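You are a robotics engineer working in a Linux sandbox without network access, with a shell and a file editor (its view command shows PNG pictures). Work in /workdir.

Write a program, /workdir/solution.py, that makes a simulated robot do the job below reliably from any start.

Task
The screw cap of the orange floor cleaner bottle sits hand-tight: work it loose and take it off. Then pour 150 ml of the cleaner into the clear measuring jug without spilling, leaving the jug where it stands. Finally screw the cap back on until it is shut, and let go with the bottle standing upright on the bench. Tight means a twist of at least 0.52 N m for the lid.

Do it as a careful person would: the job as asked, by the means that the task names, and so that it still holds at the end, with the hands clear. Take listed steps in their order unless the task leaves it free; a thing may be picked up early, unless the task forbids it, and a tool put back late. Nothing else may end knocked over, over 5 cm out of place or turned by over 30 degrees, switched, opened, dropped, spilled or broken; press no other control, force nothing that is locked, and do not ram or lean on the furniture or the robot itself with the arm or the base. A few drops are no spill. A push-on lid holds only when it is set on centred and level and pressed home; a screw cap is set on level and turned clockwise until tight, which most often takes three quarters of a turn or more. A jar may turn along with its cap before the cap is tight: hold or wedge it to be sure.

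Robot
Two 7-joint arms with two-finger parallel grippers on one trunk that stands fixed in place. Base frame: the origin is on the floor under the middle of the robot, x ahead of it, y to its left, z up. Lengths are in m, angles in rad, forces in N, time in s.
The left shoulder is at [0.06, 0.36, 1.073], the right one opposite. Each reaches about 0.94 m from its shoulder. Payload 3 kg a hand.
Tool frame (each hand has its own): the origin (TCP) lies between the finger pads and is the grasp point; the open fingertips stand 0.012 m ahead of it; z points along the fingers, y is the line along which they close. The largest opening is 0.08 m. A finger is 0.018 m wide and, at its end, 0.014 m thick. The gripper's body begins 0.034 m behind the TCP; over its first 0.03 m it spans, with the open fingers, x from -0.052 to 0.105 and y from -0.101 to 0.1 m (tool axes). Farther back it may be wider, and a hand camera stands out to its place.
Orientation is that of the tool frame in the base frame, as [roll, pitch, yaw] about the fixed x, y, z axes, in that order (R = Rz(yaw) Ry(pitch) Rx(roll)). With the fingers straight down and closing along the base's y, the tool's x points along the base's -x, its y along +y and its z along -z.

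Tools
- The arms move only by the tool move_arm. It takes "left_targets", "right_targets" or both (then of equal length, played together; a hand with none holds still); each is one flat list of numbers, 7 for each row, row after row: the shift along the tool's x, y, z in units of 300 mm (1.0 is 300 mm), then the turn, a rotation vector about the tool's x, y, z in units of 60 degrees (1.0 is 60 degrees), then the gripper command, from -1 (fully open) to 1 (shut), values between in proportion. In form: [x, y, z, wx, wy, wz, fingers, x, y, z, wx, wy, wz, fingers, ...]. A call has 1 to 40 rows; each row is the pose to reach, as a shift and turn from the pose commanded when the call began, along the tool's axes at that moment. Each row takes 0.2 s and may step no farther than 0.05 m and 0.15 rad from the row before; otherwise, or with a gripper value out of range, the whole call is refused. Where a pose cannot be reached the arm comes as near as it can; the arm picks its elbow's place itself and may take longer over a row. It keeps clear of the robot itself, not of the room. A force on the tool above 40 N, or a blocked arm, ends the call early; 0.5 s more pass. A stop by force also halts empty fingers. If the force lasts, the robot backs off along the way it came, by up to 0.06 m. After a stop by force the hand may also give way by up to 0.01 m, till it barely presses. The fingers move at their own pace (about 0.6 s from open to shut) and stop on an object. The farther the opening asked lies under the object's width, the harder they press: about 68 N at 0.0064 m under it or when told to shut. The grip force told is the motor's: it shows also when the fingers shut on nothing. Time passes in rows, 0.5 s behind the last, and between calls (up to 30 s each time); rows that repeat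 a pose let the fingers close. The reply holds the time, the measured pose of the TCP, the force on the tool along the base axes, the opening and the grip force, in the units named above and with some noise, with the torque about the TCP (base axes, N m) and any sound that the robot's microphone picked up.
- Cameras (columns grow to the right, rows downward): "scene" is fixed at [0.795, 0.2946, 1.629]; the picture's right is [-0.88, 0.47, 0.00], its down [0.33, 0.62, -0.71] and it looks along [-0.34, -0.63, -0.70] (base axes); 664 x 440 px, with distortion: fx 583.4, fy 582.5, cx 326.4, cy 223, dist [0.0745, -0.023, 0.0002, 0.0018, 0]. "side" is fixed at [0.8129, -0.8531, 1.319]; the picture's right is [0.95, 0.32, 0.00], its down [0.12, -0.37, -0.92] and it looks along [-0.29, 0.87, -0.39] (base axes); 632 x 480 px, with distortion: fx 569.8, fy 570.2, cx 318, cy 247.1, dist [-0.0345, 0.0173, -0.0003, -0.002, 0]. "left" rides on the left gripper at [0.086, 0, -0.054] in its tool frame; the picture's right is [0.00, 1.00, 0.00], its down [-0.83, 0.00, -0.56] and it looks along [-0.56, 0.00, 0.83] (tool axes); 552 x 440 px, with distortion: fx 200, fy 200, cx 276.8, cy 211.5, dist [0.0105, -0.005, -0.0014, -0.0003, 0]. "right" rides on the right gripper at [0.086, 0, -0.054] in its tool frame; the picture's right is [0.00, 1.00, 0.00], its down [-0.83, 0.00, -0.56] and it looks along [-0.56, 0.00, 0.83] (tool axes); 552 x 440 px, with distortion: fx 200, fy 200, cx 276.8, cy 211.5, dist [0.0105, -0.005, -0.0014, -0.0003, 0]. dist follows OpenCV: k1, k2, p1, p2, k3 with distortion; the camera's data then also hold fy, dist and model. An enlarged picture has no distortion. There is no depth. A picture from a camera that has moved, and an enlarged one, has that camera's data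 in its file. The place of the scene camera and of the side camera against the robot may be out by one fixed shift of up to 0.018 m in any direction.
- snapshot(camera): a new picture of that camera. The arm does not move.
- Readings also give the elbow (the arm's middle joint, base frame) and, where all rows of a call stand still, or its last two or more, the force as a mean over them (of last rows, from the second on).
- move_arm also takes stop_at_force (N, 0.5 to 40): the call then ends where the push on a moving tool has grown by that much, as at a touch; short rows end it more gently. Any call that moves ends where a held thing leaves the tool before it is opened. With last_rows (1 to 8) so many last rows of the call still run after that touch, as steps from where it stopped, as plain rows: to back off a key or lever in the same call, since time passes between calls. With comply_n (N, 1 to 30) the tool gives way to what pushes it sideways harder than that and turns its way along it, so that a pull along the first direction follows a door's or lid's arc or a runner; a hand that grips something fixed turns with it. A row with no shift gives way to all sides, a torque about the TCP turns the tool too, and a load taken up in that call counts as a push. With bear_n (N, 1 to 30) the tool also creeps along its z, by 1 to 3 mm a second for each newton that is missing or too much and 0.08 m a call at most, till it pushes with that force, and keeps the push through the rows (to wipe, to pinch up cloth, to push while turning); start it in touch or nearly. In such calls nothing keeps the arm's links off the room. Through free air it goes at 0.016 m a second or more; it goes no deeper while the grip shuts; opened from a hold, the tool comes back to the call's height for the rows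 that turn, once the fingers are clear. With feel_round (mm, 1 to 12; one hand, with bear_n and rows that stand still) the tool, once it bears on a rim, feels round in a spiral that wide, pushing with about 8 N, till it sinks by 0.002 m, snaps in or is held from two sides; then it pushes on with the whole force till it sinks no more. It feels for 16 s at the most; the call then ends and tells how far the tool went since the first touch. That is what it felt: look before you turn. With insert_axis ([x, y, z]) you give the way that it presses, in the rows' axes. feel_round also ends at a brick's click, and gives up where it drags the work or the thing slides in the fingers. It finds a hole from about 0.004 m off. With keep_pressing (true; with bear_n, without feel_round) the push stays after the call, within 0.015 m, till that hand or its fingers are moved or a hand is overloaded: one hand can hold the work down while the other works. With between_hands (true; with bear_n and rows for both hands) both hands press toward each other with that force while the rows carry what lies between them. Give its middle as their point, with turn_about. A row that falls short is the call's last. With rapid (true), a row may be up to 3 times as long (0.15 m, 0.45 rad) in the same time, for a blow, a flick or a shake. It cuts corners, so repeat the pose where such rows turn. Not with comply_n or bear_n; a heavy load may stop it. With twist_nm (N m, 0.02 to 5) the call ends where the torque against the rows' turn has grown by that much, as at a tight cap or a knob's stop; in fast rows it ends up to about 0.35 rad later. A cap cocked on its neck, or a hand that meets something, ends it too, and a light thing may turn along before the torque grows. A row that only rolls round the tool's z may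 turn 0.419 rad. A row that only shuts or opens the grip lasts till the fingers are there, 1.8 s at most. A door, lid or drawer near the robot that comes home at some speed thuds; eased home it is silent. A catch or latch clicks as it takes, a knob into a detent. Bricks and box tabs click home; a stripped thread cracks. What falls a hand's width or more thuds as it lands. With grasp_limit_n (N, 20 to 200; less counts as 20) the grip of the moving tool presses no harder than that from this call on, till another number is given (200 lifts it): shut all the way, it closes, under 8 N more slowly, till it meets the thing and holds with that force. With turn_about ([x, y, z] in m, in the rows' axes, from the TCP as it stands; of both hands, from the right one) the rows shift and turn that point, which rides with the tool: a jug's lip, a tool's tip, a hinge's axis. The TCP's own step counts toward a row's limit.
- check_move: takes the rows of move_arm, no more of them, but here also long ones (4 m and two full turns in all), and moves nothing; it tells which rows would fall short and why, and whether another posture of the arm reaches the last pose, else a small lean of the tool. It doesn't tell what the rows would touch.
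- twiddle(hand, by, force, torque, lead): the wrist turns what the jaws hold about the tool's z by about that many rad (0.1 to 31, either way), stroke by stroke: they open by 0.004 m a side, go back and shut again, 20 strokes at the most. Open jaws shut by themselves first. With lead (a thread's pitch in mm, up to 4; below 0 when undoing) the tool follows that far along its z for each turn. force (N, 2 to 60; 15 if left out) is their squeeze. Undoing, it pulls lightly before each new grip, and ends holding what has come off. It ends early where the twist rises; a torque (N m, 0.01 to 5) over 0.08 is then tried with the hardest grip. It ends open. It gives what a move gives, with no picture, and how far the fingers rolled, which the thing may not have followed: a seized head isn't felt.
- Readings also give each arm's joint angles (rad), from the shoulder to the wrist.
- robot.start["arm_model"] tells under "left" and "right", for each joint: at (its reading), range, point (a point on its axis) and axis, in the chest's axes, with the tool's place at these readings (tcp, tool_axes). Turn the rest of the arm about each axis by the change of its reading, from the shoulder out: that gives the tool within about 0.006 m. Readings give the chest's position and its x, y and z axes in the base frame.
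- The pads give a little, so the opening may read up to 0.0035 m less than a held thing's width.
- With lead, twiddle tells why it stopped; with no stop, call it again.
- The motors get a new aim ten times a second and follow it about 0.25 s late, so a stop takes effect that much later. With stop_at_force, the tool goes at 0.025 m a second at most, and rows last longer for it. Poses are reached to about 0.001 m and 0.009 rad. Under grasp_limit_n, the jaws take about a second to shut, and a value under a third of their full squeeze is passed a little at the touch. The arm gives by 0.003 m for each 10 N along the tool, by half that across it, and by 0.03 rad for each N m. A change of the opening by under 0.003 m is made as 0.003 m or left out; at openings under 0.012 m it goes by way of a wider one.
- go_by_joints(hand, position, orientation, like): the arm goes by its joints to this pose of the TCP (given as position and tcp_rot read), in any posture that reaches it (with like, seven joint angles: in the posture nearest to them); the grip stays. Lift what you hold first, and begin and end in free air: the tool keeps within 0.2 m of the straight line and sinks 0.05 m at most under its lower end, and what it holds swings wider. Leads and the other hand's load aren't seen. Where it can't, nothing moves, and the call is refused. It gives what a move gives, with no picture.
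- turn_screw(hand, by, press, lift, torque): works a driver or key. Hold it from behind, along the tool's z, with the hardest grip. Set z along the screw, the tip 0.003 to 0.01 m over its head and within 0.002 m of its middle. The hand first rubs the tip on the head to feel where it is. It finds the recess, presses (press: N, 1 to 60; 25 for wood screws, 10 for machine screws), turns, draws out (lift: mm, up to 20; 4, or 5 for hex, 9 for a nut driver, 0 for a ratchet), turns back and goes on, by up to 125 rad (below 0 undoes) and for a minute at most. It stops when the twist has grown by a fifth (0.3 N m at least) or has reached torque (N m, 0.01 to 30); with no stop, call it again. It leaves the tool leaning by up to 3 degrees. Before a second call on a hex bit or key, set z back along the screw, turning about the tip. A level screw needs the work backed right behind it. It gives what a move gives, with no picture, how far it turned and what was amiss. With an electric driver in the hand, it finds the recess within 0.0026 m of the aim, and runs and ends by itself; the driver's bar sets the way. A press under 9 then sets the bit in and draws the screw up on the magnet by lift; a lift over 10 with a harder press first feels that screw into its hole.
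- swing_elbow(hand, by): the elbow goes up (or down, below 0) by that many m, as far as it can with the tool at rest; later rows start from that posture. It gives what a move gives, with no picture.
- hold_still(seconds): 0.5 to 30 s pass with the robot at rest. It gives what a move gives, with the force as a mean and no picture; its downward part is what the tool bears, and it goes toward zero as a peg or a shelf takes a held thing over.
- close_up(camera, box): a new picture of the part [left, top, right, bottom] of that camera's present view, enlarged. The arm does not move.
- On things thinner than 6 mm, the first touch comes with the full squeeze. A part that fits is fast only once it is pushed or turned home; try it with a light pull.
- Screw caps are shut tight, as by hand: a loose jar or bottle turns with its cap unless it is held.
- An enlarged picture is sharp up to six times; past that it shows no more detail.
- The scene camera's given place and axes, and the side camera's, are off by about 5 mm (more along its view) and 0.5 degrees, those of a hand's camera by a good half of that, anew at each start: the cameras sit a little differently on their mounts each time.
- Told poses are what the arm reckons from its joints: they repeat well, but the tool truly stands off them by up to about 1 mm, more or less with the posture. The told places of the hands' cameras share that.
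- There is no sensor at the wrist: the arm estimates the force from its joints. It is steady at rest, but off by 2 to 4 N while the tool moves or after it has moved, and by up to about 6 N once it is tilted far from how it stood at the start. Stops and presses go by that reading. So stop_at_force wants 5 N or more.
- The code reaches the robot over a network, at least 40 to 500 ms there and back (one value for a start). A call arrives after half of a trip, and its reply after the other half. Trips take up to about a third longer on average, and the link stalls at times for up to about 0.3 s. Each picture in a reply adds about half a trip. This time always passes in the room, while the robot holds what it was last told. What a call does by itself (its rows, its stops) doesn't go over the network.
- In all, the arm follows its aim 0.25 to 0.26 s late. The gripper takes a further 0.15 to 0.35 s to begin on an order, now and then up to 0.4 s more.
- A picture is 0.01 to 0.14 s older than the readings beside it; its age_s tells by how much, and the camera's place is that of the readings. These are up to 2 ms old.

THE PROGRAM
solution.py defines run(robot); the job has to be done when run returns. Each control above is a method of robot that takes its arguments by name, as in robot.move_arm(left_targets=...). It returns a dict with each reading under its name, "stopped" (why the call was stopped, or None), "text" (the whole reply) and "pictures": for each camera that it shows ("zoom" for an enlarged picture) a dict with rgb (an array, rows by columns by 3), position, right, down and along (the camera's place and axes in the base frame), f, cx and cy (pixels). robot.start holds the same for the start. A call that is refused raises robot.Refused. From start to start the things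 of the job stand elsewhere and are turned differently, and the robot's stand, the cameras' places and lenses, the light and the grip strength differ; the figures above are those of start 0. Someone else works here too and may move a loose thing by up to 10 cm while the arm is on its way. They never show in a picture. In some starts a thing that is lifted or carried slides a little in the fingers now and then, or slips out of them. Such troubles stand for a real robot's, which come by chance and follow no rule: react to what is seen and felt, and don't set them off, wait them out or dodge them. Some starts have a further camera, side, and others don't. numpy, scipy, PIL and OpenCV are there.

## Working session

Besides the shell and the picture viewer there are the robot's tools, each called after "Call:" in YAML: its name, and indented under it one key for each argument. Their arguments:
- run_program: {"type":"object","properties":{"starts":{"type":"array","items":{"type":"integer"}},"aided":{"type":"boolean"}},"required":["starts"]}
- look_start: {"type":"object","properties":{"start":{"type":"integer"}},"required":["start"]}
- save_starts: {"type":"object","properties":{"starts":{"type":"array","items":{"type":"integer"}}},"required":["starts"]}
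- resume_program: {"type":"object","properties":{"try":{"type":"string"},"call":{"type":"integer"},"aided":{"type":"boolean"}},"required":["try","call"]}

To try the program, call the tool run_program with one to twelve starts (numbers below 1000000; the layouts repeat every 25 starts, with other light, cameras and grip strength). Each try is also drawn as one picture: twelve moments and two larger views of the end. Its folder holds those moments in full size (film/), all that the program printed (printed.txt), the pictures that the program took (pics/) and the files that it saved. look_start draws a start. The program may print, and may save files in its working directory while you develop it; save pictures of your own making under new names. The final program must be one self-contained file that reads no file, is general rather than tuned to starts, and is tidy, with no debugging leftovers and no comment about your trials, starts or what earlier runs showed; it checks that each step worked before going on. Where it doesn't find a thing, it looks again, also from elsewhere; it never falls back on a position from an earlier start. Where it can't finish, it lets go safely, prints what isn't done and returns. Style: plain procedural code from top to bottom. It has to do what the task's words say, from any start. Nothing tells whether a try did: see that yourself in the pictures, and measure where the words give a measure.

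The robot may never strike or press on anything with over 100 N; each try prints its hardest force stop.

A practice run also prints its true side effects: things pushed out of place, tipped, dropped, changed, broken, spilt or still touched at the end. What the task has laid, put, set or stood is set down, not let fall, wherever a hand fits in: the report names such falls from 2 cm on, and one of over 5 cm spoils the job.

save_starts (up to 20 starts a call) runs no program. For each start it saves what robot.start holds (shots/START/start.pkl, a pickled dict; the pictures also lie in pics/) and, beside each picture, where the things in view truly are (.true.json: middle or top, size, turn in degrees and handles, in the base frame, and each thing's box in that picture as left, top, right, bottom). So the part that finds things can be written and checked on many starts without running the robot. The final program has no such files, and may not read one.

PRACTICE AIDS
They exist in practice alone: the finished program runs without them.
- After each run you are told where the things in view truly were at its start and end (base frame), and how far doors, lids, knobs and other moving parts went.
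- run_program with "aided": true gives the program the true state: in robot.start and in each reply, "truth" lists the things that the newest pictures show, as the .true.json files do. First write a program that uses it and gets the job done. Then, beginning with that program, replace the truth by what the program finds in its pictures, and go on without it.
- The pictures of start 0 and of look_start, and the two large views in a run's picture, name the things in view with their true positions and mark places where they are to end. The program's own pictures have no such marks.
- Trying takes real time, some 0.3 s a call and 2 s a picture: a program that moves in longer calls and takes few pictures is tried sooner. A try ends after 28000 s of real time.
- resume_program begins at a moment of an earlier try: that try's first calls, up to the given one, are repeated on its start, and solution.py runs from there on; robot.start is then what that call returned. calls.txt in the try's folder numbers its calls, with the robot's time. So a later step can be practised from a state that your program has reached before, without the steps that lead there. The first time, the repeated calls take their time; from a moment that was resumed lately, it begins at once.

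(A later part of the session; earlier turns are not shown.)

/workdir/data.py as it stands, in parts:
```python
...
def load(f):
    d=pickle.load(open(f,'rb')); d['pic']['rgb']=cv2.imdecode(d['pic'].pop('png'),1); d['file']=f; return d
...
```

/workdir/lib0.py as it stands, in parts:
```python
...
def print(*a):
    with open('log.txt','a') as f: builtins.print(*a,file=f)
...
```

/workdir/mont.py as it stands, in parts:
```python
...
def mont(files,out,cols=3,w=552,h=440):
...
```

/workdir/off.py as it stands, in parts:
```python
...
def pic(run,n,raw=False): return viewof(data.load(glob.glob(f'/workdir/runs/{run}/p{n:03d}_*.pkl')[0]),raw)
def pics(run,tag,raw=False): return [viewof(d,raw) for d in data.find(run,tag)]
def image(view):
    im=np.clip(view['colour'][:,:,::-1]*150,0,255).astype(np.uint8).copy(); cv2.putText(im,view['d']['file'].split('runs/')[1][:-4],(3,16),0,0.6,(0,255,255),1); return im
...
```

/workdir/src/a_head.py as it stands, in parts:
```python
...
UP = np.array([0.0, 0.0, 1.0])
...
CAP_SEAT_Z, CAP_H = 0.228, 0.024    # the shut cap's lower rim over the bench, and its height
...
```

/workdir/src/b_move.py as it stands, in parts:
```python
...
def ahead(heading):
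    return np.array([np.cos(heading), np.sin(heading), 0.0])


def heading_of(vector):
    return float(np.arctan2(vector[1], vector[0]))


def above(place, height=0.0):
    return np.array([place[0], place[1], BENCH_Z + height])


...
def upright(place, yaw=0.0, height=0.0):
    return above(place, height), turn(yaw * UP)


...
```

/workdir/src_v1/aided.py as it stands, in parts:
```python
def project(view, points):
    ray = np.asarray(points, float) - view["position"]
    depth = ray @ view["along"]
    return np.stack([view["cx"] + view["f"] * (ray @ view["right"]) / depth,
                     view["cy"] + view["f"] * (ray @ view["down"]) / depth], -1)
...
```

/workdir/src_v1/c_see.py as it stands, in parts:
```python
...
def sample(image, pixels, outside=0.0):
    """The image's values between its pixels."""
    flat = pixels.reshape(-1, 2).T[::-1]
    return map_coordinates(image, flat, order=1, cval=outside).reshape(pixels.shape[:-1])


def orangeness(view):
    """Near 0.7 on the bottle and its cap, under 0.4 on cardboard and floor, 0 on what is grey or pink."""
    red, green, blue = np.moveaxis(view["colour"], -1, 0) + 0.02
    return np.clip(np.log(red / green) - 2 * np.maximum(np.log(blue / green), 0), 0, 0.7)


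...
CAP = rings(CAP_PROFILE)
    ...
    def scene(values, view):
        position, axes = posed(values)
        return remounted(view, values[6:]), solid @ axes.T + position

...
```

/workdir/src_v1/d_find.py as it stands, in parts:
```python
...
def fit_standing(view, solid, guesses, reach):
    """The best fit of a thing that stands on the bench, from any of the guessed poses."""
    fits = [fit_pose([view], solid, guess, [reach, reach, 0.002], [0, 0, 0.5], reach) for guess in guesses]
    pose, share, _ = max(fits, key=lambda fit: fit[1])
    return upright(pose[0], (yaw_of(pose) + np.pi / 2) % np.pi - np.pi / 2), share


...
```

```bash
cd /workdir && tail -50 solution.py; ls; cat data.py | head -40; cat mont.py
```

```text
    keep = {k: v for k, v in _T.items() if k in ("lid", "floor cleaner bottle", "measuring jug")}
    pic = dict(next(iter(reply["pictures"].values())))
    pic["png"] = cv2.imencode(".png", pic.pop("rgb"))[1]
    tag = sys._getframe(2).f_code.co_name
    pickle.dump({"pic": pic, "truth": keep, "fresh": fresh, "aim": dict(AIM), "hand": hand, "camera": CAMERA[hand], "caller": sys._getframe(3).f_code.co_name}, open("p%03d_%s.pkl" % (_N[0], tag), "wb"))
def off(kind, x):
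    t = _T.get({"jug": "measuring jug", "cap": "lid", "heldcap": "lid"}.get(kind, "floor cleaner bottle"))
    if t is None: return ""
    c = np.array(t["centre"]); mm = lambda v: np.round(v * 1000, 1).tolist()
    if kind == "jug": return "OFF %s" % mm((x - c + 0.0165 * ahead(np.radians(t["yaw"])))[:2])
    mid = x[0] + x[1][:, 2] * (0.012 if "cap" in kind else 0.124)
    return "OFF %s yaw %.0f tilt %.1f/%s" % (mm(mid - c), (np.degrees(yaw_of(x)) - t["yaw"] + 90) % 180 - 90, np.degrees(lean_of(x)), t["tilt"])

def lid(robot, tag):
    r = robot.snapshot(camera="left")
    t = [t for t in r["truth"] if t["name"] == "lid"]
    print(tag, np.round((np.array(t[0]["centre"]) - AIM["left"][0]) * 1000, 1) if t else None, t[0]["tilt"] if t else None, t[0]["yaw"] if t else None, "z", round(AIM["left"][0][2] - 0.76, 4))

def begin(robot, left=SHUT):
    for hand in ("left", "right"):
        read_pose(robot.start, hand)
        FINGERS[hand] = SHUT
    FINGERS["left"] = left
    return AIM["left"][0].copy(), AIM["left"][1].copy()

def bot(robot):
    t = [t for t in robot.snapshot(camera="left")["truth"] if t["name"] == "floor cleaner bottle"][0]
    return np.array(t["centre"]), t

def run(robot):
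    begin(robot, OPEN)
    print(bot(robot)[1])
    for force, depth, pitch in ((200, 0.023, 0.07), (20, 0.023, 0.07), (200, 0.0165, 0.0), (20, 0.0165, 0.0), (35, 0.0165, 0.0), (200, 0.023, 0.07)):
        set_fingers(robot, "right", OPEN)
        c, t = bot(robot)
        if t["tilt"] > 3: print("fallen"); return
        yaw = np.radians((t["yaw"] + 90) % 180 - 90)
        move(robot, "right", above(c, 0.1) - depth * ahead(yaw), tool_axes(yaw, pitch, np.pi), step=0.01)
        w = set_fingers(robot, "right", SHUT, force)
        out = "N%d d%.1f w%.1f:" % (force, depth * 1000, w * 1000)
        home = above([0.665, 0.1], 0.135)
        move(robot, "right", AIM["right"][0] + 0.035 * UP, step=0.01)
        for leg in range(6):
            r = move(robot, "right", home + [0, -0.22 * (leg % 2 == 0), 0], tool_axes(0, pitch, np.pi), step=0.025)
            c, t = bot(robot)
            d = (c - AIM["right"][0]) * 1000
            out += " | w%.1f x%.0f z%.0f t%s" % (r["right_width"] * 1000, d[0], d[2], t["tilt"])
            if r["stopped"] or t["tilt"] > 8 or d[2] < 0: out += " " + str(r["stopped"]); break
        print(out)
        feel_down(robot, "right", 0.04, 8)
__pycache__
build.sh
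c1.py
cal1.py
cal2.py
data.py
e1.py
e2.py
e3.py
e4.py
e5.py
e6.py
geo.py
jug1.py
k2.py
k3.py
kin.py
lib0.py
liq1.py
m1.py
mont.py
mounts.pkl
off.py
pics
runs
shots
show.sh
sm.py
sm.sh
solution.py
src
src_v1
start0
t1.py
t_head.py
tab.py
v
vw.py
import pickle,glob,cv2,numpy as np,os
def load(f):
    d=pickle.load(open(f,'rb')); d['pic']['rgb']=cv2.imdecode(d['pic'].pop('png'),1); d['file']=f; return d
def find(run,tag): return [load(f) for f in sorted(glob.glob(f'/workdir/runs/{run}/p[0-9][0-9][0-9]_{tag}.pkl'))]
def bgr(d,gain=1.5):
    im=np.clip(d['pic']['rgb'][:,:,::-1]*float(gain),0,255).astype(np.uint8).copy()
    cv2.putText(im,d['file'].split('runs/')[1][:-4],(3,14),0,0.5,(0,255,255),1); return im
import sys,cv2,numpy as np
def mont(files,out,cols=3,w=552,h=440):
    ims=[]
    for f in files:
        im=cv2.imread(f) if isinstance(f,str) else f
        if im is None: im=np.zeros((h,w,3),np.uint8)
        s=min(w/im.shape[1],h/im.shape[0]); im=cv2.resize(im,None,fx=s,fy=s,interpolation=cv2.INTER_AREA if s<1 else cv2.INTER_CUBIC)
        c=np.zeros((h,w,3),np.uint8); c[:min(h,im.shape[0]),:min(w,im.shape[1])]=im[:h,:w]
        if isinstance(f,str): cv2.putText(c,f[-28:],(3,12),0,0.4,(0,255,255),1)
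        ims.append(c)
    while len(ims)%cols: ims.append(np.zeros((h,w,3),np.uint8))
    cv2.imwrite(out,np.vstack([np.hstack(ims[i:i+cols]) for i in range(0,len(ims),cols)]))
if __name__=='__main__':
    mont(sys.argv[3:],sys.argv[1],int(sys.argv[2]))
```

```bash
cd /workdir && for r in 018_start5 018_start8 018_start17 018_start1 018_start21; do python3 sm.py runs/$r; done; ls runs/018_start21 | head -30; grep -n "grip" runs/018_start21/log.txt | cut -c1-200
```

```text
018_start5 edge 0.65 neck[-0.3,0.9,0.0] neck[-0.3,1.0,0.0] z0.4/0.64 roll-4.5 L-LOST@[0.7891,0.2881,0.8996] 42:grip0.59[-0.5,0.5,0.1] 45:grip0.56[-0.2,-0.4,0.8] 48:grip0.60[-0.1,-0.9,1.0] onset 89.5 148ml neck[-0.1,1.0,0.0] inhand[-1.2,1.3,3.5] 94 ONRIM inhand[-0.3,0.7,2.7] 95 ONRIM inhand[-0.1,0.7,2.7] 96 ONRIM 96 TROUBLE the cap does not slide onto the neck
018_start8 edge 0.556 neck[0.3,0.0,0.0] neck[0.2,-0.0,0.0] z0.4/0.61 roll-4.4 41:grip0.57[-0.5,-2.2,0.3] 44:grip0.59[-0.1,-5.0,1.6] onset 91.0 R-heard: 'thud'} 147ml neck[1.0,0.7,0.0] inhand[0.1,0.6,2.0] 95 ONRIM inhand[0.1,0.2,1.7] 96 ONRIM inhand[0.5,0.4,1.7] 97 ONRIM 97 TROUBLE the cap does not slide onto the neck
018_start17 edge 0.604 neck[0.6,1.1,0.1] neck[0.5,0.9,0.1] z0.3/0.63 roll-4.7 R-heard: 'thud'} 38:grip0.56[1.9,-3.9,2.2] 41:grip0.54[3.0,-2.6,1.6] 44:grip0.56[2.8,-1.0,1.9] 47:grip0.54[3.4,0.4,1.5] 50:grip0.54[4.5,-2.2,2.4] 53:grip0.59[5.0,-4.9,2.1] onset 91.0 149ml neck[1.6,0.9,0.0] inhand[0.0,0.4,1.4] 90 ONRIM inhand[0.4,-0.3,1.0] 91 ONRIM inhand[1.1,-0.6,1.1] 92 ONRIM 92 TROUBLE the cap does not slide onto the neck
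018_start1 edge 0.558 neck[0.7,0.2,0.0] neck[0.7,0.1,0.1] z0.3/0.63 roll-4.4 41:grip0.55[-0.9,-2.5,1.3] 44:grip0.57[-0.2,-2.8,1.7] 56 TROUBLE row 1 steps farther than a row can; nothing moved
018_start21 edge 0.6 neck[0.3,0.1,-0.0] neck[0.2,0.1,-0.0] z0.4/0.64 roll-4.4 20 TROUBLE row 1 steps farther than a row can; nothing moved R-LOST@[0.6091,-0.2977,1.0798] R-heard: 'thud, thud'}
calls.txt
film
film.png
log.txt
p001_survey.pkl
p002_find_jug.pkl
p003_sight_jug.pkl
p004_find_bottle.pkl
p005_find_bottle.pkl
p006_sight_bottle.pkl
p007_sight_bottle.pkl
p008_sight_bottle.pkl
p009_sight_bottle.pkl
p010_sight_bottle.pkl
p011_sight_bottle.pkl
p012_sight_bottle.pkl
p013_look_from_both_sides.pkl
p014_look_from_both_sides.pkl
p015_study_cap.pkl
p016_sight_grip.pkl
p017_sight_grip.pkl
p018_sight_jug.pkl
p019_sight_grip.pkl
p020_sight_jug.pkl
pics
printed.txt
solution.py
64:# 16 grip [-0.025, 0.0001, 0.1003] [0.0022, 0.0069, 0.0054] 0.953 OFF [0.1, 0.0, -0.3] yaw 0 tilt 0.4/0
66:# 17 grip [-0.0303, 0.0008, 0.1003] [-0.0, 0.0566, -0.0095] 0.9204 OFF [0.2, -0.7, 0.2] yaw 0 tilt 2.9/3
70:# 19 grip [-0.0408, 0.001, 0.0994] [0.0017, 0.1939, 0.0079] 0.838 OFF [0.7, -1.9, 1.5] yaw 1 tilt 11.2/11
```

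```bash
cd /workdir && sed -n 58,90p runs/018_start21/log.txt | cut -c1-230; echo; grep -n "grip" runs/018_start1/log.txt | cut -c1-200; tail -12 runs/018_start1/log.txt | cut -c1-220
```

```text
L t=109 p=[0.7387, 0.2856, 0.7753] F=[-1.6, 1.2, 0.9] Tz=0.05 w=0.0796 q=[-0.0, 0.8, 0.2, 1.6, -0.2, 0.7, -1.3] 
L t=110 p=[0.7387, 0.2856, 0.8603] F=[-0.1, 0.1, -0.5] Tz=0.01 w=0.0796 q=[-0.1, 0.7, 0.2, 1.7, -0.2, 0.8, -1.3] 
L t=113 p=[0.7386, 0.287, 1.0999] F=[-2.5, -0.1, -1.4] Tz=-0.11 w=0.0796 q=[-0.1, 0.4, 0.2, 1.4, -0.1, 1.3, -1.3] 
L t=115 p=[0.7085, 0.3163, 1.1198] F=[-0.1, 0.2, 1.0] Tz=0.13 w=0.0796 q=[-0.4, 0.3, 0.3, 1.6, 0.5, 1.3, -1.7] 
R t=116 p=[0.6631, 0.0991, 0.876] F=[-0.3, 2.6, -3.9] Tz=-0.47 w=0.0580 q=[0.6, 0.9, 0.2, 1.7, -2.2, 1.3, -0.6] 
R t=117 p=[0.6632, 0.0991, 0.8762] F=[-0.2, 2.7, -3.9] Tz=-0.47 w=0.0580 q=[0.6, 0.9, 0.2, 1.7, -2.2, 1.3, -0.6] 
# 16 grip [-0.025, 0.0001, 0.1003] [0.0022, 0.0069, 0.0054] 0.953 OFF [0.1, 0.0, -0.3] yaw 0 tilt 0.4/0
R t=121 p=[0.6628, 0.0965, 1.08] F=[2.0, 3.2, -2.3] Tz=-0.56 w=0.0572 q=[0.6, 0.4, 0.2, 1.8, -2.1, 1.0, -0.8] 
# 17 grip [-0.0303, 0.0008, 0.1003] [-0.0, 0.0566, -0.0095] 0.9204 OFF [0.2, -0.7, 0.2] yaw 0 tilt 2.9/3
R t=129 p=[0.5905, -0.5025, 1.0793] F=[-0.7, 5.4, -4.2] Tz=-0.34 w=0.0560 q=[0.2, -0.0, -0.1, 2.5, -1.9, 1.3, -0.6] 
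L t=133 p=[0.6896, -0.1652, 1.118] F=[-0.6, 0.2, 1.2] Tz=0.16 w=0.0796 q=[0.3, 0.8, 0.5, 1.1, 0.3, 1.0, -1.1] 
# 18 jug [0.693, -0.486, 0.76] 0.7086 OFF [0.9, -2.5]
# 19 grip [-0.0408, 0.001, 0.0994] [0.0017, 0.1939, 0.0079] 0.838 OFF [0.7, -1.9, 1.5] yaw 1 tilt 11.2/11
L t=135 p=[0.6899, -0.1657, 0.9879] F=[0.0, 0.2, 2.3] Tz=0.27 w=0.0796 q=[0.1, 0.9, 0.8, 1.4, 0.6, 0.6, -1.6] 
# 20 jug [0.693, -0.494, 0.76] 0.6332 OFF [0.9, -10.5]
# 20 TROUBLE row 1 steps farther than a row can; nothing moved
L t=137 p=[0.69, -0.1655, 0.9877] F=[0.1, 0.3, 2.1] Tz=0.24 w=0.0796 q=[0.1, 0.9, 0.8, 1.4, 0.6, 0.6, -1.6] 
L t=139 p=[0.6898, -0.1649, 1.1598] F=[0.9, 1.4, -0.7] Tz=-0.14 w=0.0796 q=[0.1, 0.7, 0.7, 1.2, 0.6, 0.8, -1.3] 
R t=140 p=[0.5904, -0.5025, 1.0795] F=[-0.7, 1.2, -4.0] Tz=-0.06 w=0.0560 q=[0.2, -0.0, -0.1, 2.5, -1.9, 1.3, -0.6] 
L t=144 p=[0.7063, 0.32, 1.1184] F=[0.4, 0.1, 0.4] Tz=0.28 w=0.0796 q=[-0.5, 0.3, 0.5, 1.6, 0.4, 1.2, -1.7] 
R t=148 p=[0.6091, -0.2977, 1.0798] F=[-0.8, 1.0, 0.6] Tz=-0.01 w=0.0000 q=[0.3, 0.0, 0.1, 2.5, -2.0, 1.3, -0.6] stopped in row 15 (right hand): the held thing left the tool; the commanded pose is now the measured one EXTRA {'hear
R t=153 p=[0.6441, 0.1004, 1.0794] F=[0.8, 2.3, 1.9] Tz=-0.40 w=0.0000 q=[0.6, 0.5, 0.3, 1.9, -2.3, 1.3, -0.7]  EXTRA {'heard': 'thud, thud'}
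R t=162 p=[0.644, 0.1013, 1.0157] F=[-0.1, 2.1, 4.3] Tz=-0.24 w=0.0000 q=[0.6, 0.6, 0.2, 1.9, -2.3, 1.4, -0.6] 
R t=170 p=[0.6447, 0.1002, 0.9008] F=[1.0, 2.9, 3.6] Tz=-0.51 w=0.0000 q=[0.7, 0.8, 0.2, 1.8, -2.4, 1.5, -0.5] 
R t=178 p=[0.6441, 0.1003, 0.8504] F=[0.5, 3.4, 4.8] Tz=-0.23 w=0.0000 q=[0.7, 1.0, 0.2, 1.7, -2.4, 1.5, -0.5] 
R t=180 p=[0.6442, 0.1003, 0.8501] F=[-2.8, 3.5, 3.8] Tz=-0.42 w=0.0800 q=[0.7, 1.0, 0.2, 1.7, -2.4, 1.5, -0.5] 
R t=182 p=[0.5451, 0.1014, 0.8612] F=[1.4, 4.0, 2.0] Tz=-0.62 w=0.0800 q=[0.7, 0.8, 0.3, 2.0, -2.3, 1.7, -0.4] 

64:# 16 grip [-0.0241, 0.0, 0.1009] [0.0065, 0.0066, 0.0155] 0.9602 OFF [0.0, -0.0, -0.9] yaw 1 tilt 0.7/1
66:# 17 grip [-0.0251, 0.001, 0.0999] [-0.0004, -0.005, -0.0117] 0.9647 OFF [0.3, -1.9, 0.8] yaw 0 tilt 0.5/1
70:# 19 grip [-0.031, 0.0014, 0.0991] [0.0008, 0.0638, 0.0077] 0.7784 OFF [0.2, -3.0, 0.8] yaw 1 tilt 3.5/3
75:# 23 grip [-0.0311, 0.0019, 0.1016] [-0.0015, -0.0041, 0.0061] 0.7661 OFF [-0.3, -3.3, 1.8] yaw 0 tilt 34.7/35
78:# 26 grip [-0.0305, 0.0018, 0.1012] [-0.0007, 0.0026, 0.0056] 0.6554 OFF [-0.6, -2.5, 1.4] yaw 1 tilt 55.2/55
81:# 29 grip [-0.0301, 0.0019, 0.1011] [-0.0026, -0.0043, 0.0038] 0.6814 OFF [-0.5, -2.2, 1.5] yaw 1 tilt 62.0/62
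84:# 32 grip [-0.0307, 0.0021, 0.1016] [0.0009, -0.002, 0.0006] 0.6737 OFF [-0.3, -2.2, 1.6] yaw 1 tilt 68.0/68
87:# 35 grip [-0.0305, 0.0017, 0.1016] [0.0005, 0.0037, 0.0026] 0.6552 OFF [-0.2, -1.9, 1.3] yaw 1 tilt 70.8/71
90:# 38 grip [-0.0306, 0.0018, 0.1016] [0.0022, 0.0028, 0.0017] 0.6081 OFF [-0.5, -2.9, 0.6] yaw 1 tilt 74.1/74
93:# 41 grip [-0.0303, 0.0017, 0.1021] [-0.001, 0.0043, -0.003] 0.5498 OFF [-0.9, -2.5, 1.3] yaw 0 tilt 77.0/77
96:# 44 grip [-0.0302, 0.0018, 0.1016] [-0.0024, -0.0003, 0.0021] 0.5688 OFF [-0.2, -2.8, 1.7] yaw 0 tilt 80.2/80
99:# 47 grip [-0.0293, 0.0014, 0.1005] [0.0014, 0.002, 0.002] 0.6188 OFF [-0.7, -1.2, 1.4] yaw -0 tilt 82.7/83
102:# 50 grip [-0.0306, 0.0017, 0.1022] [0.0012, -0.0041, 0.0021] 0.627 OFF [-0.1, -2.8, 1.6] yaw -1 tilt 84.6/85
105:# 53 grip [-0.0306, 0.0017, 0.1014] [-0.0023, -0.0013, -0.0046] 0.6285 OFF [-0.5, -2.0, 1.6] yaw 0 tilt 86.1/86
108:# 56 grip [-0.0406, 0.0028, 0.1111] [-0.0056, -0.1871, 0.0079] 0.6718 OFF [3.8, -9.2, 1.9] yaw 11 tilt 87.8/87
# 56 grip [-0.0406, 0.0028, 0.1111] [-0.0056, -0.1871, 0.0079] 0.6718 OFF [3.8, -9.2, 1.9] yaw 11 tilt 87.8/87
# 56 TROUBLE row 1 steps farther than a row can; nothing moved
L t=214 p=[0.6638, -0.0134, 0.9601] F=[3.6, -0.3, 0.8] Tz=-0.20 w=0.0801 q=[-0.1, 0.6, 0.6, 1.8, 1.0, 0.7, -2.0] 
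L t=217 p=[0.6641, -0.0131, 1.1604] F=[2.6, 0.4, 0.0] Tz=-0.33 w=0.0801 q=[-0.2, 0.3, 0.6, 1.7, 0.9, 0.9, -1.7] 
R t=218 p=[0.5353, -0.3648, 0.9474] F=[1.4, 2.5, -7.5] Tz=-0.63 w=0.0573 q=[0.3, 0.2, 0.1, 2.7, -2.0, 1.5, -1.8] 
L t=221 p=[0.6618, 0.3195, 1.1199] F=[2.9, 0.5, 1.7] Tz=-0.11 w=0.0801 q=[-0.4, 0.1, 0.4, 1.8, 0.6, 1.2, -1.8] 
R t=228 p=[0.6026, 0.103, 1.0912] F=[0.8, 1.3, -6.7] Tz=-0.06 w=0.0573 q=[0.5, 0.3, 0.4, 1.9, -1.9, 1.0, -0.9] 
R t=237 p=[0.6024, 0.1036, 1.0295] F=[2.1, 3.0, -4.2] Tz=-0.01 w=0.0573 q=[0.6, 0.4, 0.3, 1.9, -2.0, 1.1, -0.8] 
R t=246 p=[0.6021, 0.1033, 0.9144] F=[0.2, 1.5, -4.7] Tz=-0.06 w=0.0573 q=[0.6, 0.6, 0.3, 1.9, -2.1, 1.2, -0.7] 
R t=251 p=[0.6026, 0.1028, 0.8708] F=[1.3, 2.8, -5.1] Tz=-0.14 w=0.0573 q=[0.6, 0.7, 0.3, 1.9, -2.2, 1.2, -0.6] stopped in row 23 (right hand): the force on the tool changed by as much as was asked; the commanded pose no
R t=253 p=[0.6024, 0.1029, 0.871] F=[0.3, 3.0, -2.5] Tz=-0.21 w=0.0801 q=[0.6, 0.7, 0.3, 1.9, -2.2, 1.2, -0.6] 
R t=255 p=[0.5049, 0.1063, 0.919] F=[1.8, 2.2, -2.1] Tz=-0.24 w=0.0801 q=[0.7, 0.5, 0.4, 2.1, -2.0, 1.3, -0.6] 
```

```bash
cd /workdir && cat runs/027_start21/printed.txt; cat runs/026_start5/printed.txt; tail -32 runs/025_start8/solution.py; cat runs/025_start8/printed.txt
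```

```text
{'name': 'floor cleaner bottle', 'centre': [0.688, 0.095, 0.884], 'size': [0.1, 0.062, 0.248], 'yaw': 173.0, 'tilt': 0, 'foot_top_z': [0.76, 1.008]}
N200 d23.0 w58.6: | w58.0 x27 z22 t2 | w58.0 x28 z22 t3 | w58.0 x28 z22 t2 | w58.0 x28 z23 t3 | w56.8 x33 z20 t6 | w56.8 x34 z20 t6
N20 d23.0 w59.0: | w59.0 x23 z24 t0 | w59.0 x24 z24 t0 | w59.0 x23 z24 t0 | w58.4 x28 z20 t3 | w58.4 x27 z20 t3 | w58.0 x30 z18 t5
N200 d16.5 w59.6: | w59.6 x17 z24 t0 | w59.6 x16 z24 t1 | w59.6 x17 z24 t1 | w59.6 x17 z24 t0 | w59.6 x16 z24 t0 | w58.6 x24 z22 t3
N20 d16.5 w60.0: | w60.0 x17 z24 t1 | w60.0 x17 z24 t1 | w59.2 x23 z19 t3 | w59.2 x23 z18 t3 | w59.2 x23 z19 t3 | w59.2 x23 z19 t3
N35 d16.5 w60.2: | w60.2 x16 z24 t0 | w60.2 x16 z24 t0 | w60.2 x16 z24 t0 | w60.2 x16 z24 t0 | w60.2 x15 z25 t0 | w60.2 x16 z24 t0
N200 d23.0 w58.4: | w58.4 x24 z24 t0 | w58.4 x24 z24 t0 | w58.4 x23 z24 t0 | w57.6 x30 z22 t3 | w56.8 x34 z20 t6 | w56.8 x34 z21 t6
open [-19.8  -1.5  -1. ] 4 -54.0 z 0.015
pressed 0.0 [-19.9  -1.8  -1.3] 4 -53.0 z 0.0143
swept 0.02 [-19.6  -1.5  -1.8] 4 -53.0 z 0.0148
up [-19.2  -2.4  -1.5] 4 -53.0 z 0.0445
pressed 0.3 [-19.4  -1.2  -0.6] 18 -52.0 z 0.0176
swept 0.00 [-19.4  -1.3  -0.6] 18 -52.0 z 0.0176
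up [-19.5  -2.5  -0.6] 3 -54.0 z 0.0476
pressed 0.3 [-19.4  -1.7  -0.6] 18 -52.0 z 0.0176
swept 0.02 [-18.  -14.3  -6.5] 0 -57.0 z 0.0185
up [-17.5 -14.2 -36.5] 0 -57.0 z 0.0485
    tag = sys._getframe(2).f_code.co_name
    pickle.dump({"pic": pic, "truth": keep, "fresh": fresh, "aim": dict(AIM), "hand": hand, "camera": CAMERA[hand], "caller": sys._getframe(3).f_code.co_name}, open("p%03d_%s.pkl" % (_N[0], tag), "wb"))
def off(kind, x):
    t = _T.get({"jug": "measuring jug", "cap": "lid", "heldcap": "lid"}.get(kind, "floor cleaner bottle"))
    if t is None: return ""
    c = np.array(t["centre"]); mm = lambda v: np.round(v * 1000, 1).tolist()
    if kind == "jug": return "OFF %s" % mm((x - c + 0.0165 * ahead(np.radians(t["yaw"])))[:2])
    mid = x[0] + x[1][:, 2] * (0.012 if "cap" in kind else 0.124)
    return "OFF %s yaw %.0f tilt %.1f/%s" % (mm(mid - c), (np.degrees(yaw_of(x)) - t["yaw"] + 90) % 180 - 90, np.degrees(lean_of(x)), t["tilt"])

def lid(robot, tag):
    r = robot.snapshot(camera="left")
    t = [t for t in r["truth"] if t["name"] == "lid"]
    print(tag, np.round((np.array(t[0]["centre"]) - AIM["left"][0]) * 1000, 1) if t else None, t[0]["tilt"] if t else None, t[0]["yaw"] if t else None, "z", round(AIM["left"][0][2] - 0.76, 4))

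def begin(robot, left=SHUT):
    for hand in ("left", "right"):
        read_pose(robot.start, hand)
        FINGERS[hand] = SHUT
    FINGERS["left"] = left
    return AIM["left"][0].copy(), AIM["left"][1].copy()

def run(robot):
    p0, R0 = begin(robot)
    set_fingers(robot, "left", OPEN); lid(robot, "open")
    for lean, sweep in ((0.0, 0.02), (0.3, 0.0), (0.3, 0.02), (0.3, -0.02)):
        move(robot, "left", p0 + 0.015 * UP, R0 @ turn([0, -lean, 0]))
        feel_down(robot, "left", 0.018, 5); lid(robot, "pressed %.1f" % lean)
        move(robot, "left", AIM["left"][0] + sweep * R0[:, 0], step=0.005); lid(robot, "swept %.2f" % sweep)
        move(robot, "left", AIM["left"][0] + 0.03 * UP, R0); lid(robot, "up")
        t = [t for t in robot.snapshot(camera="left")["truth"] if t["name"] == "lid"][0]
        if t["centre"][2] < 0.78: break
open [20.7 -1.5 -2.7] 4 -61.0 z 0.0157
pressed 0.0 [20.4 -2.  -2.7] 2 -61.0 z 0.0157
swept 0.02 [20.6 -2.  -2.7] 3 -61.0 z 0.0157
up [21.3 -2.  -2.9] 2 -61.0 z 0.0449
pressed 0.3 [20.3 -1.9  0. ] 19 -61.0 z 0.018
swept 0.00 [20.1 -2.5 -1.1] 18 -61.0 z 0.0181
up [20.4 -2.4 -2.5] 2 -61.0 z 0.0475
pressed 0.3 [20.7 -3.  -1.4] 18 -61.0 z 0.0184
swept 0.02 [19.8 -9.7 -6.3] 0 -62.0 z 0.0183
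up [ 20.  -10.  -36.4] 0 -62.0 z 0.0484
```

```bash
cd /workdir && cat > c2.py <<'E'
from off import *
import sys
ims=[]
for run in ('018_start5','018_start8','018_start17','018_start2','018_start9','018_start18','014_start11','014_start6','014_start7','012_start0','012_start3'):
    try: vs=pics(run,'sight_cap')
    except Exception as e: print(run,e); continue
    for v in vs[:1]:
        t=v['d']['truth']['lid']; c=above(t['centre'])
        pose,share=fit_standing(v,CAP,[upright(c)],0.012)
        top=pose[0]+CAP_H*UP; a=heading_of(top-v['position'])
        prof=sample(v['colour'][...,0],project(v,top+np.linspace(-.018,.018,13)[:,None]*ahead(a)))
        print(run,t['tilt'],round(share,2),np.round(prof,2))
        ims.append(image(v))
mont(ims,'v/a.png',4,330,264)
E
python3 c2.py; grep -n "cap?" runs/018_start5/log.txt; grep -n "" runs/018_start5/calls.txt | sed -n '225,262p' | cut -c1-100
```

```text
018_start5 180 0.97 [0.58 0.43 0.45 0.45 0.35 0.22 0.2  0.19 0.28 0.31 0.3  0.33 0.63]
018_start8 180 0.96 [0.68 0.48 0.51 0.51 0.39 0.33 0.34 0.32 0.37 0.4  0.47 0.49 0.83]
018_start17 180 1.0 [0.66 0.34 0.39 0.43 0.38 0.31 0.29 0.31 0.31 0.35 0.4  0.43 0.54]
018_start2 0 1.0 [0.65 0.55 0.53 0.54 0.58 0.58 0.61 0.61 0.62 0.64 0.65 0.65 0.69]
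018_start9 0 1.0 [0.86 0.95 1.03 1.06 1.08 1.11 1.14 1.14 1.15 1.15 1.15 1.18 1.18]
018_start18 0 1.0 [0.6  0.52 0.53 0.57 0.58 0.61 0.62 0.62 0.62 0.64 0.63 0.65 0.67]
014_start11 0 1.0 [0.71 0.72 0.76 0.77 0.78 0.79 0.8  0.82 0.82 0.8  0.83 0.84 0.82]
014_start6 0 1.0 [0.67 0.75 0.77 0.8  0.82 0.85 0.84 0.87 0.89 0.89 0.91 0.94 0.96]
014_start7 0 1.0 [0.7  0.71 0.71 0.72 0.73 0.75 0.76 0.76 0.76 0.77 0.77 0.8  0.84]
012_start0 0 1.0 [0.57 0.78 0.81 0.81 0.82 0.82 0.83 0.84 0.85 0.85 0.86 0.86 0.88]
012_start3 0 1.0 [0.65 0.77 0.78 0.78 0.83 0.84 0.81 0.85 0.84 0.86 0.86 0.91 0.91]
178:# 84 cap? [0.708, 0.352, 0.76] 0.4003
180:# 85 cap? [0.708, 0.352, 0.76] 0.3636
182:# 86 cap? [0.712, 0.356, 0.76] 1.0
225:225 300.4 s move_arm
226:226 300.6 s close_up
227:227 301.6 s move_arm
228:228 303.3 s move_arm
229:229 310.4 s move_arm
230:230 310.6 s close_up
231:231 316.9 s move_arm
232:232 317.1 s close_up
233:233 319.9 s move_arm
234:234 322.4 s move_arm
235:235 322.6 s close_up
236:236 323.9 s move_arm
237:237 324.1 s close_up
238:238 326.5 s move_arm
239:239 330.4 s move_arm
240:240 331.9 s move_arm
241:241 332.7 s move_arm
242:242 336.0 s move_arm
243:243 336.9 s move_arm
244:244 340.2 s move_arm
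245:245 341.2 s move_arm
246:246 341.4 s close_up
247:247 343.4 s move_arm
248:248 344.2 s move_arm
249:249 346.2 s move_arm
250:250 363.5 s move_arm
251:251 365.0 s move_arm
252:252 365.9 s move_arm
253:253 366.8 s move_arm
254:254 366.9 s close_up
255:255 368.7 s move_arm
256:256 369.6 s move_arm
257:257 371.8 s move_arm
258:258 389.1 s move_arm
259:259 390.5 s move_arm
260:260 391.6 s move_arm
261:261 392.4 s move_arm
262:262 392.6 s close_up
```

View /workdir/v/a.png

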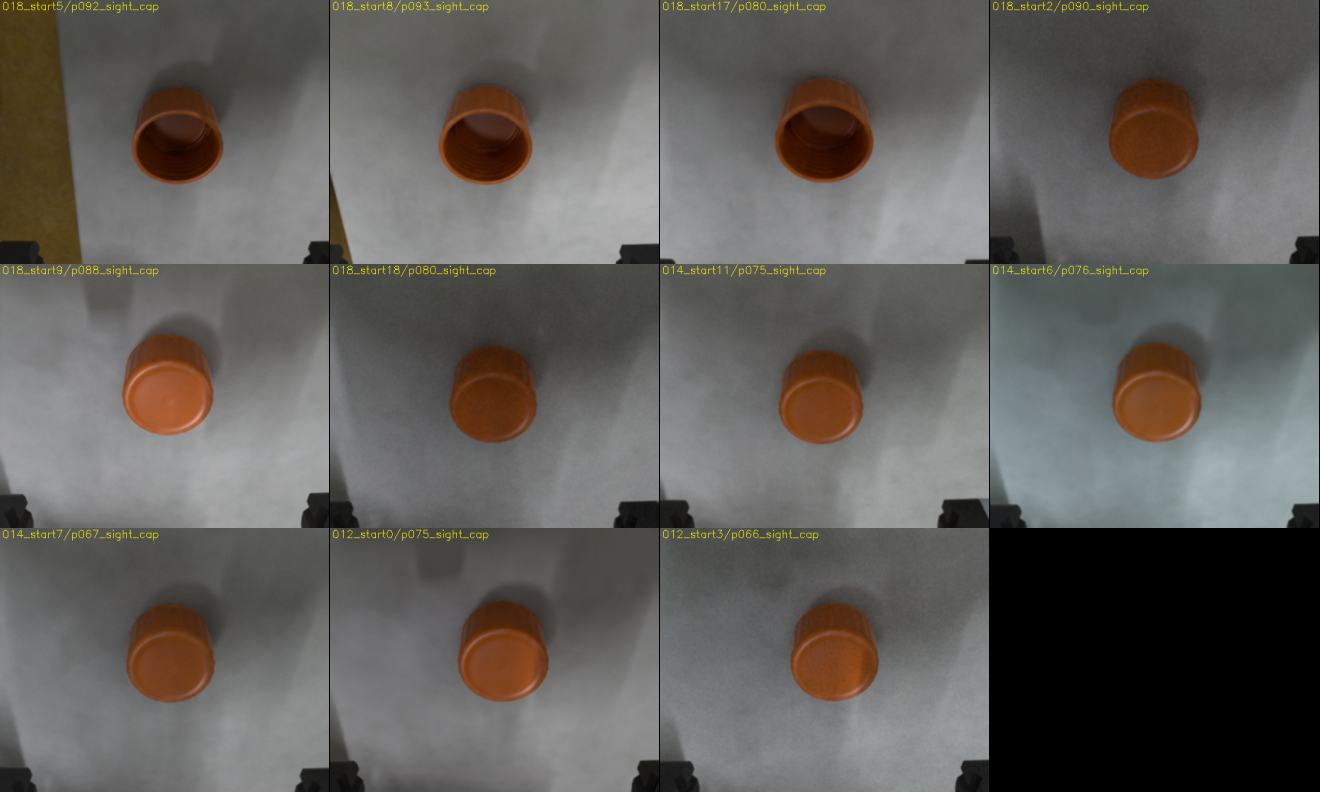

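```bash
cd /workdir && cat > c3.py <<'E'
from off import *
ims=[]
for run,ns in (('018_start5',(84,85,86)),):
  for n in ns:
    v=pic(run,n); t=v['d']['truth']['lid']; u=project(v,np.array(t['centre'])).astype(int)
    im=image(v); ims.append(im)
    o=cv2.cvtColor((orangeness(v)*360).astype(np.uint8),cv2.COLOR_GRAY2BGR)
    ims.append(im[max(u[1]-40,0):u[1]+40,max(u[0]-50,0):u[0]+50]); ims.append(o[max(u[1]-40,0):u[1]+40,max(u[0]-50,0):u[0]+50])
mont(ims,'v/a.png',3,400,320)
E
python3 c3.py; python3 - <<'E'
import json,glob,numpy as np
for s in range(25):
    fs=glob.glob(f'/workdir/shots/{s}/pics/*scene.true.json')+glob.glob(f'/workdir/shots/{s}/*scene.true.json')
    if not fs: continue
    T=json.load(open(fs[0])); T=T if isinstance(T,list) else T.get('things',T)
    d={t['name']:t for t in T}
    print(s,[(k[:6],d[k]['centre'][:2]) for k in d if k in('measuring jug','floor cleaner bottle')])
E
```

```text
0 [('floor ', [0.676, -0.081]), ('measur', [0.711, -0.26])]
1 [('floor ', [0.789, 0.212]), ('measur', [0.659, -0.28])]
2 [('floor ', [0.891, -0.023]), ('measur', [0.745, -0.229])]
3 [('floor ', [0.74, 0.146]), ('measur', [0.78, -0.276])]
4 [('floor ', [0.823, 0.145]), ('measur', [0.798, -0.183])]
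5 [('floor ', [0.724, -0.037]), ('measur', [0.835, -0.227])]
6 [('floor ', [0.668, 0.162]), ('measur', [0.776, -0.172])]
7 [('floor ', [0.806, 0.156]), ('measur', [0.743, -0.092])]
8 [('floor ', [0.655, 0.32]), ('measur', [0.635, -0.225])]
9 [('floor ', [0.863, -0.004]), ('measur', [0.777, -0.367])]
10 [('floor ', [0.697, 0.105]), ('measur', [0.763, -0.276])]
11 [('floor ', [0.641, 0.308]), ('measur', [0.764, -0.008])]
12 [('floor ', [0.734, 0.395]), ('measur', [0.799, -0.185])]
13 [('floor ', [0.773, 0.098]), ('measur', [0.701, -0.175])]
14 [('floor ', [0.641, 0.075]), ('measur', [0.763, -0.332])]
15 [('floor ', [0.675, 0.082]), ('measur', [0.706, -0.097])]
16 [('floor ', [0.775, 0.03]), ('measur', [0.836, -0.17])]
17 [('floor ', [0.788, 0.337]), ('measur', [0.739, 0.068])]
18 [('floor ', [0.878, 0.302]), ('measur', [0.797, -0.091])]
19 [('floor ', [0.746, -0.099]), ('measur', [0.694, -0.323])]
20 [('floor ', [0.785, 0.308]), ('measur', [0.761, -0.024])]
21 [('floor ', [0.774, 0.116]), ('measur', [0.693, -0.5])]
22 [('floor ', [0.815, 0.435]), ('measur', [0.804, -0.216])]
23 [('floor ', [0.828, 0.136]), ('measur', [0.727, -0.283])]
24 [('floor ', [0.665, 0.121]), ('measur', [0.805, -0.289])]
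```

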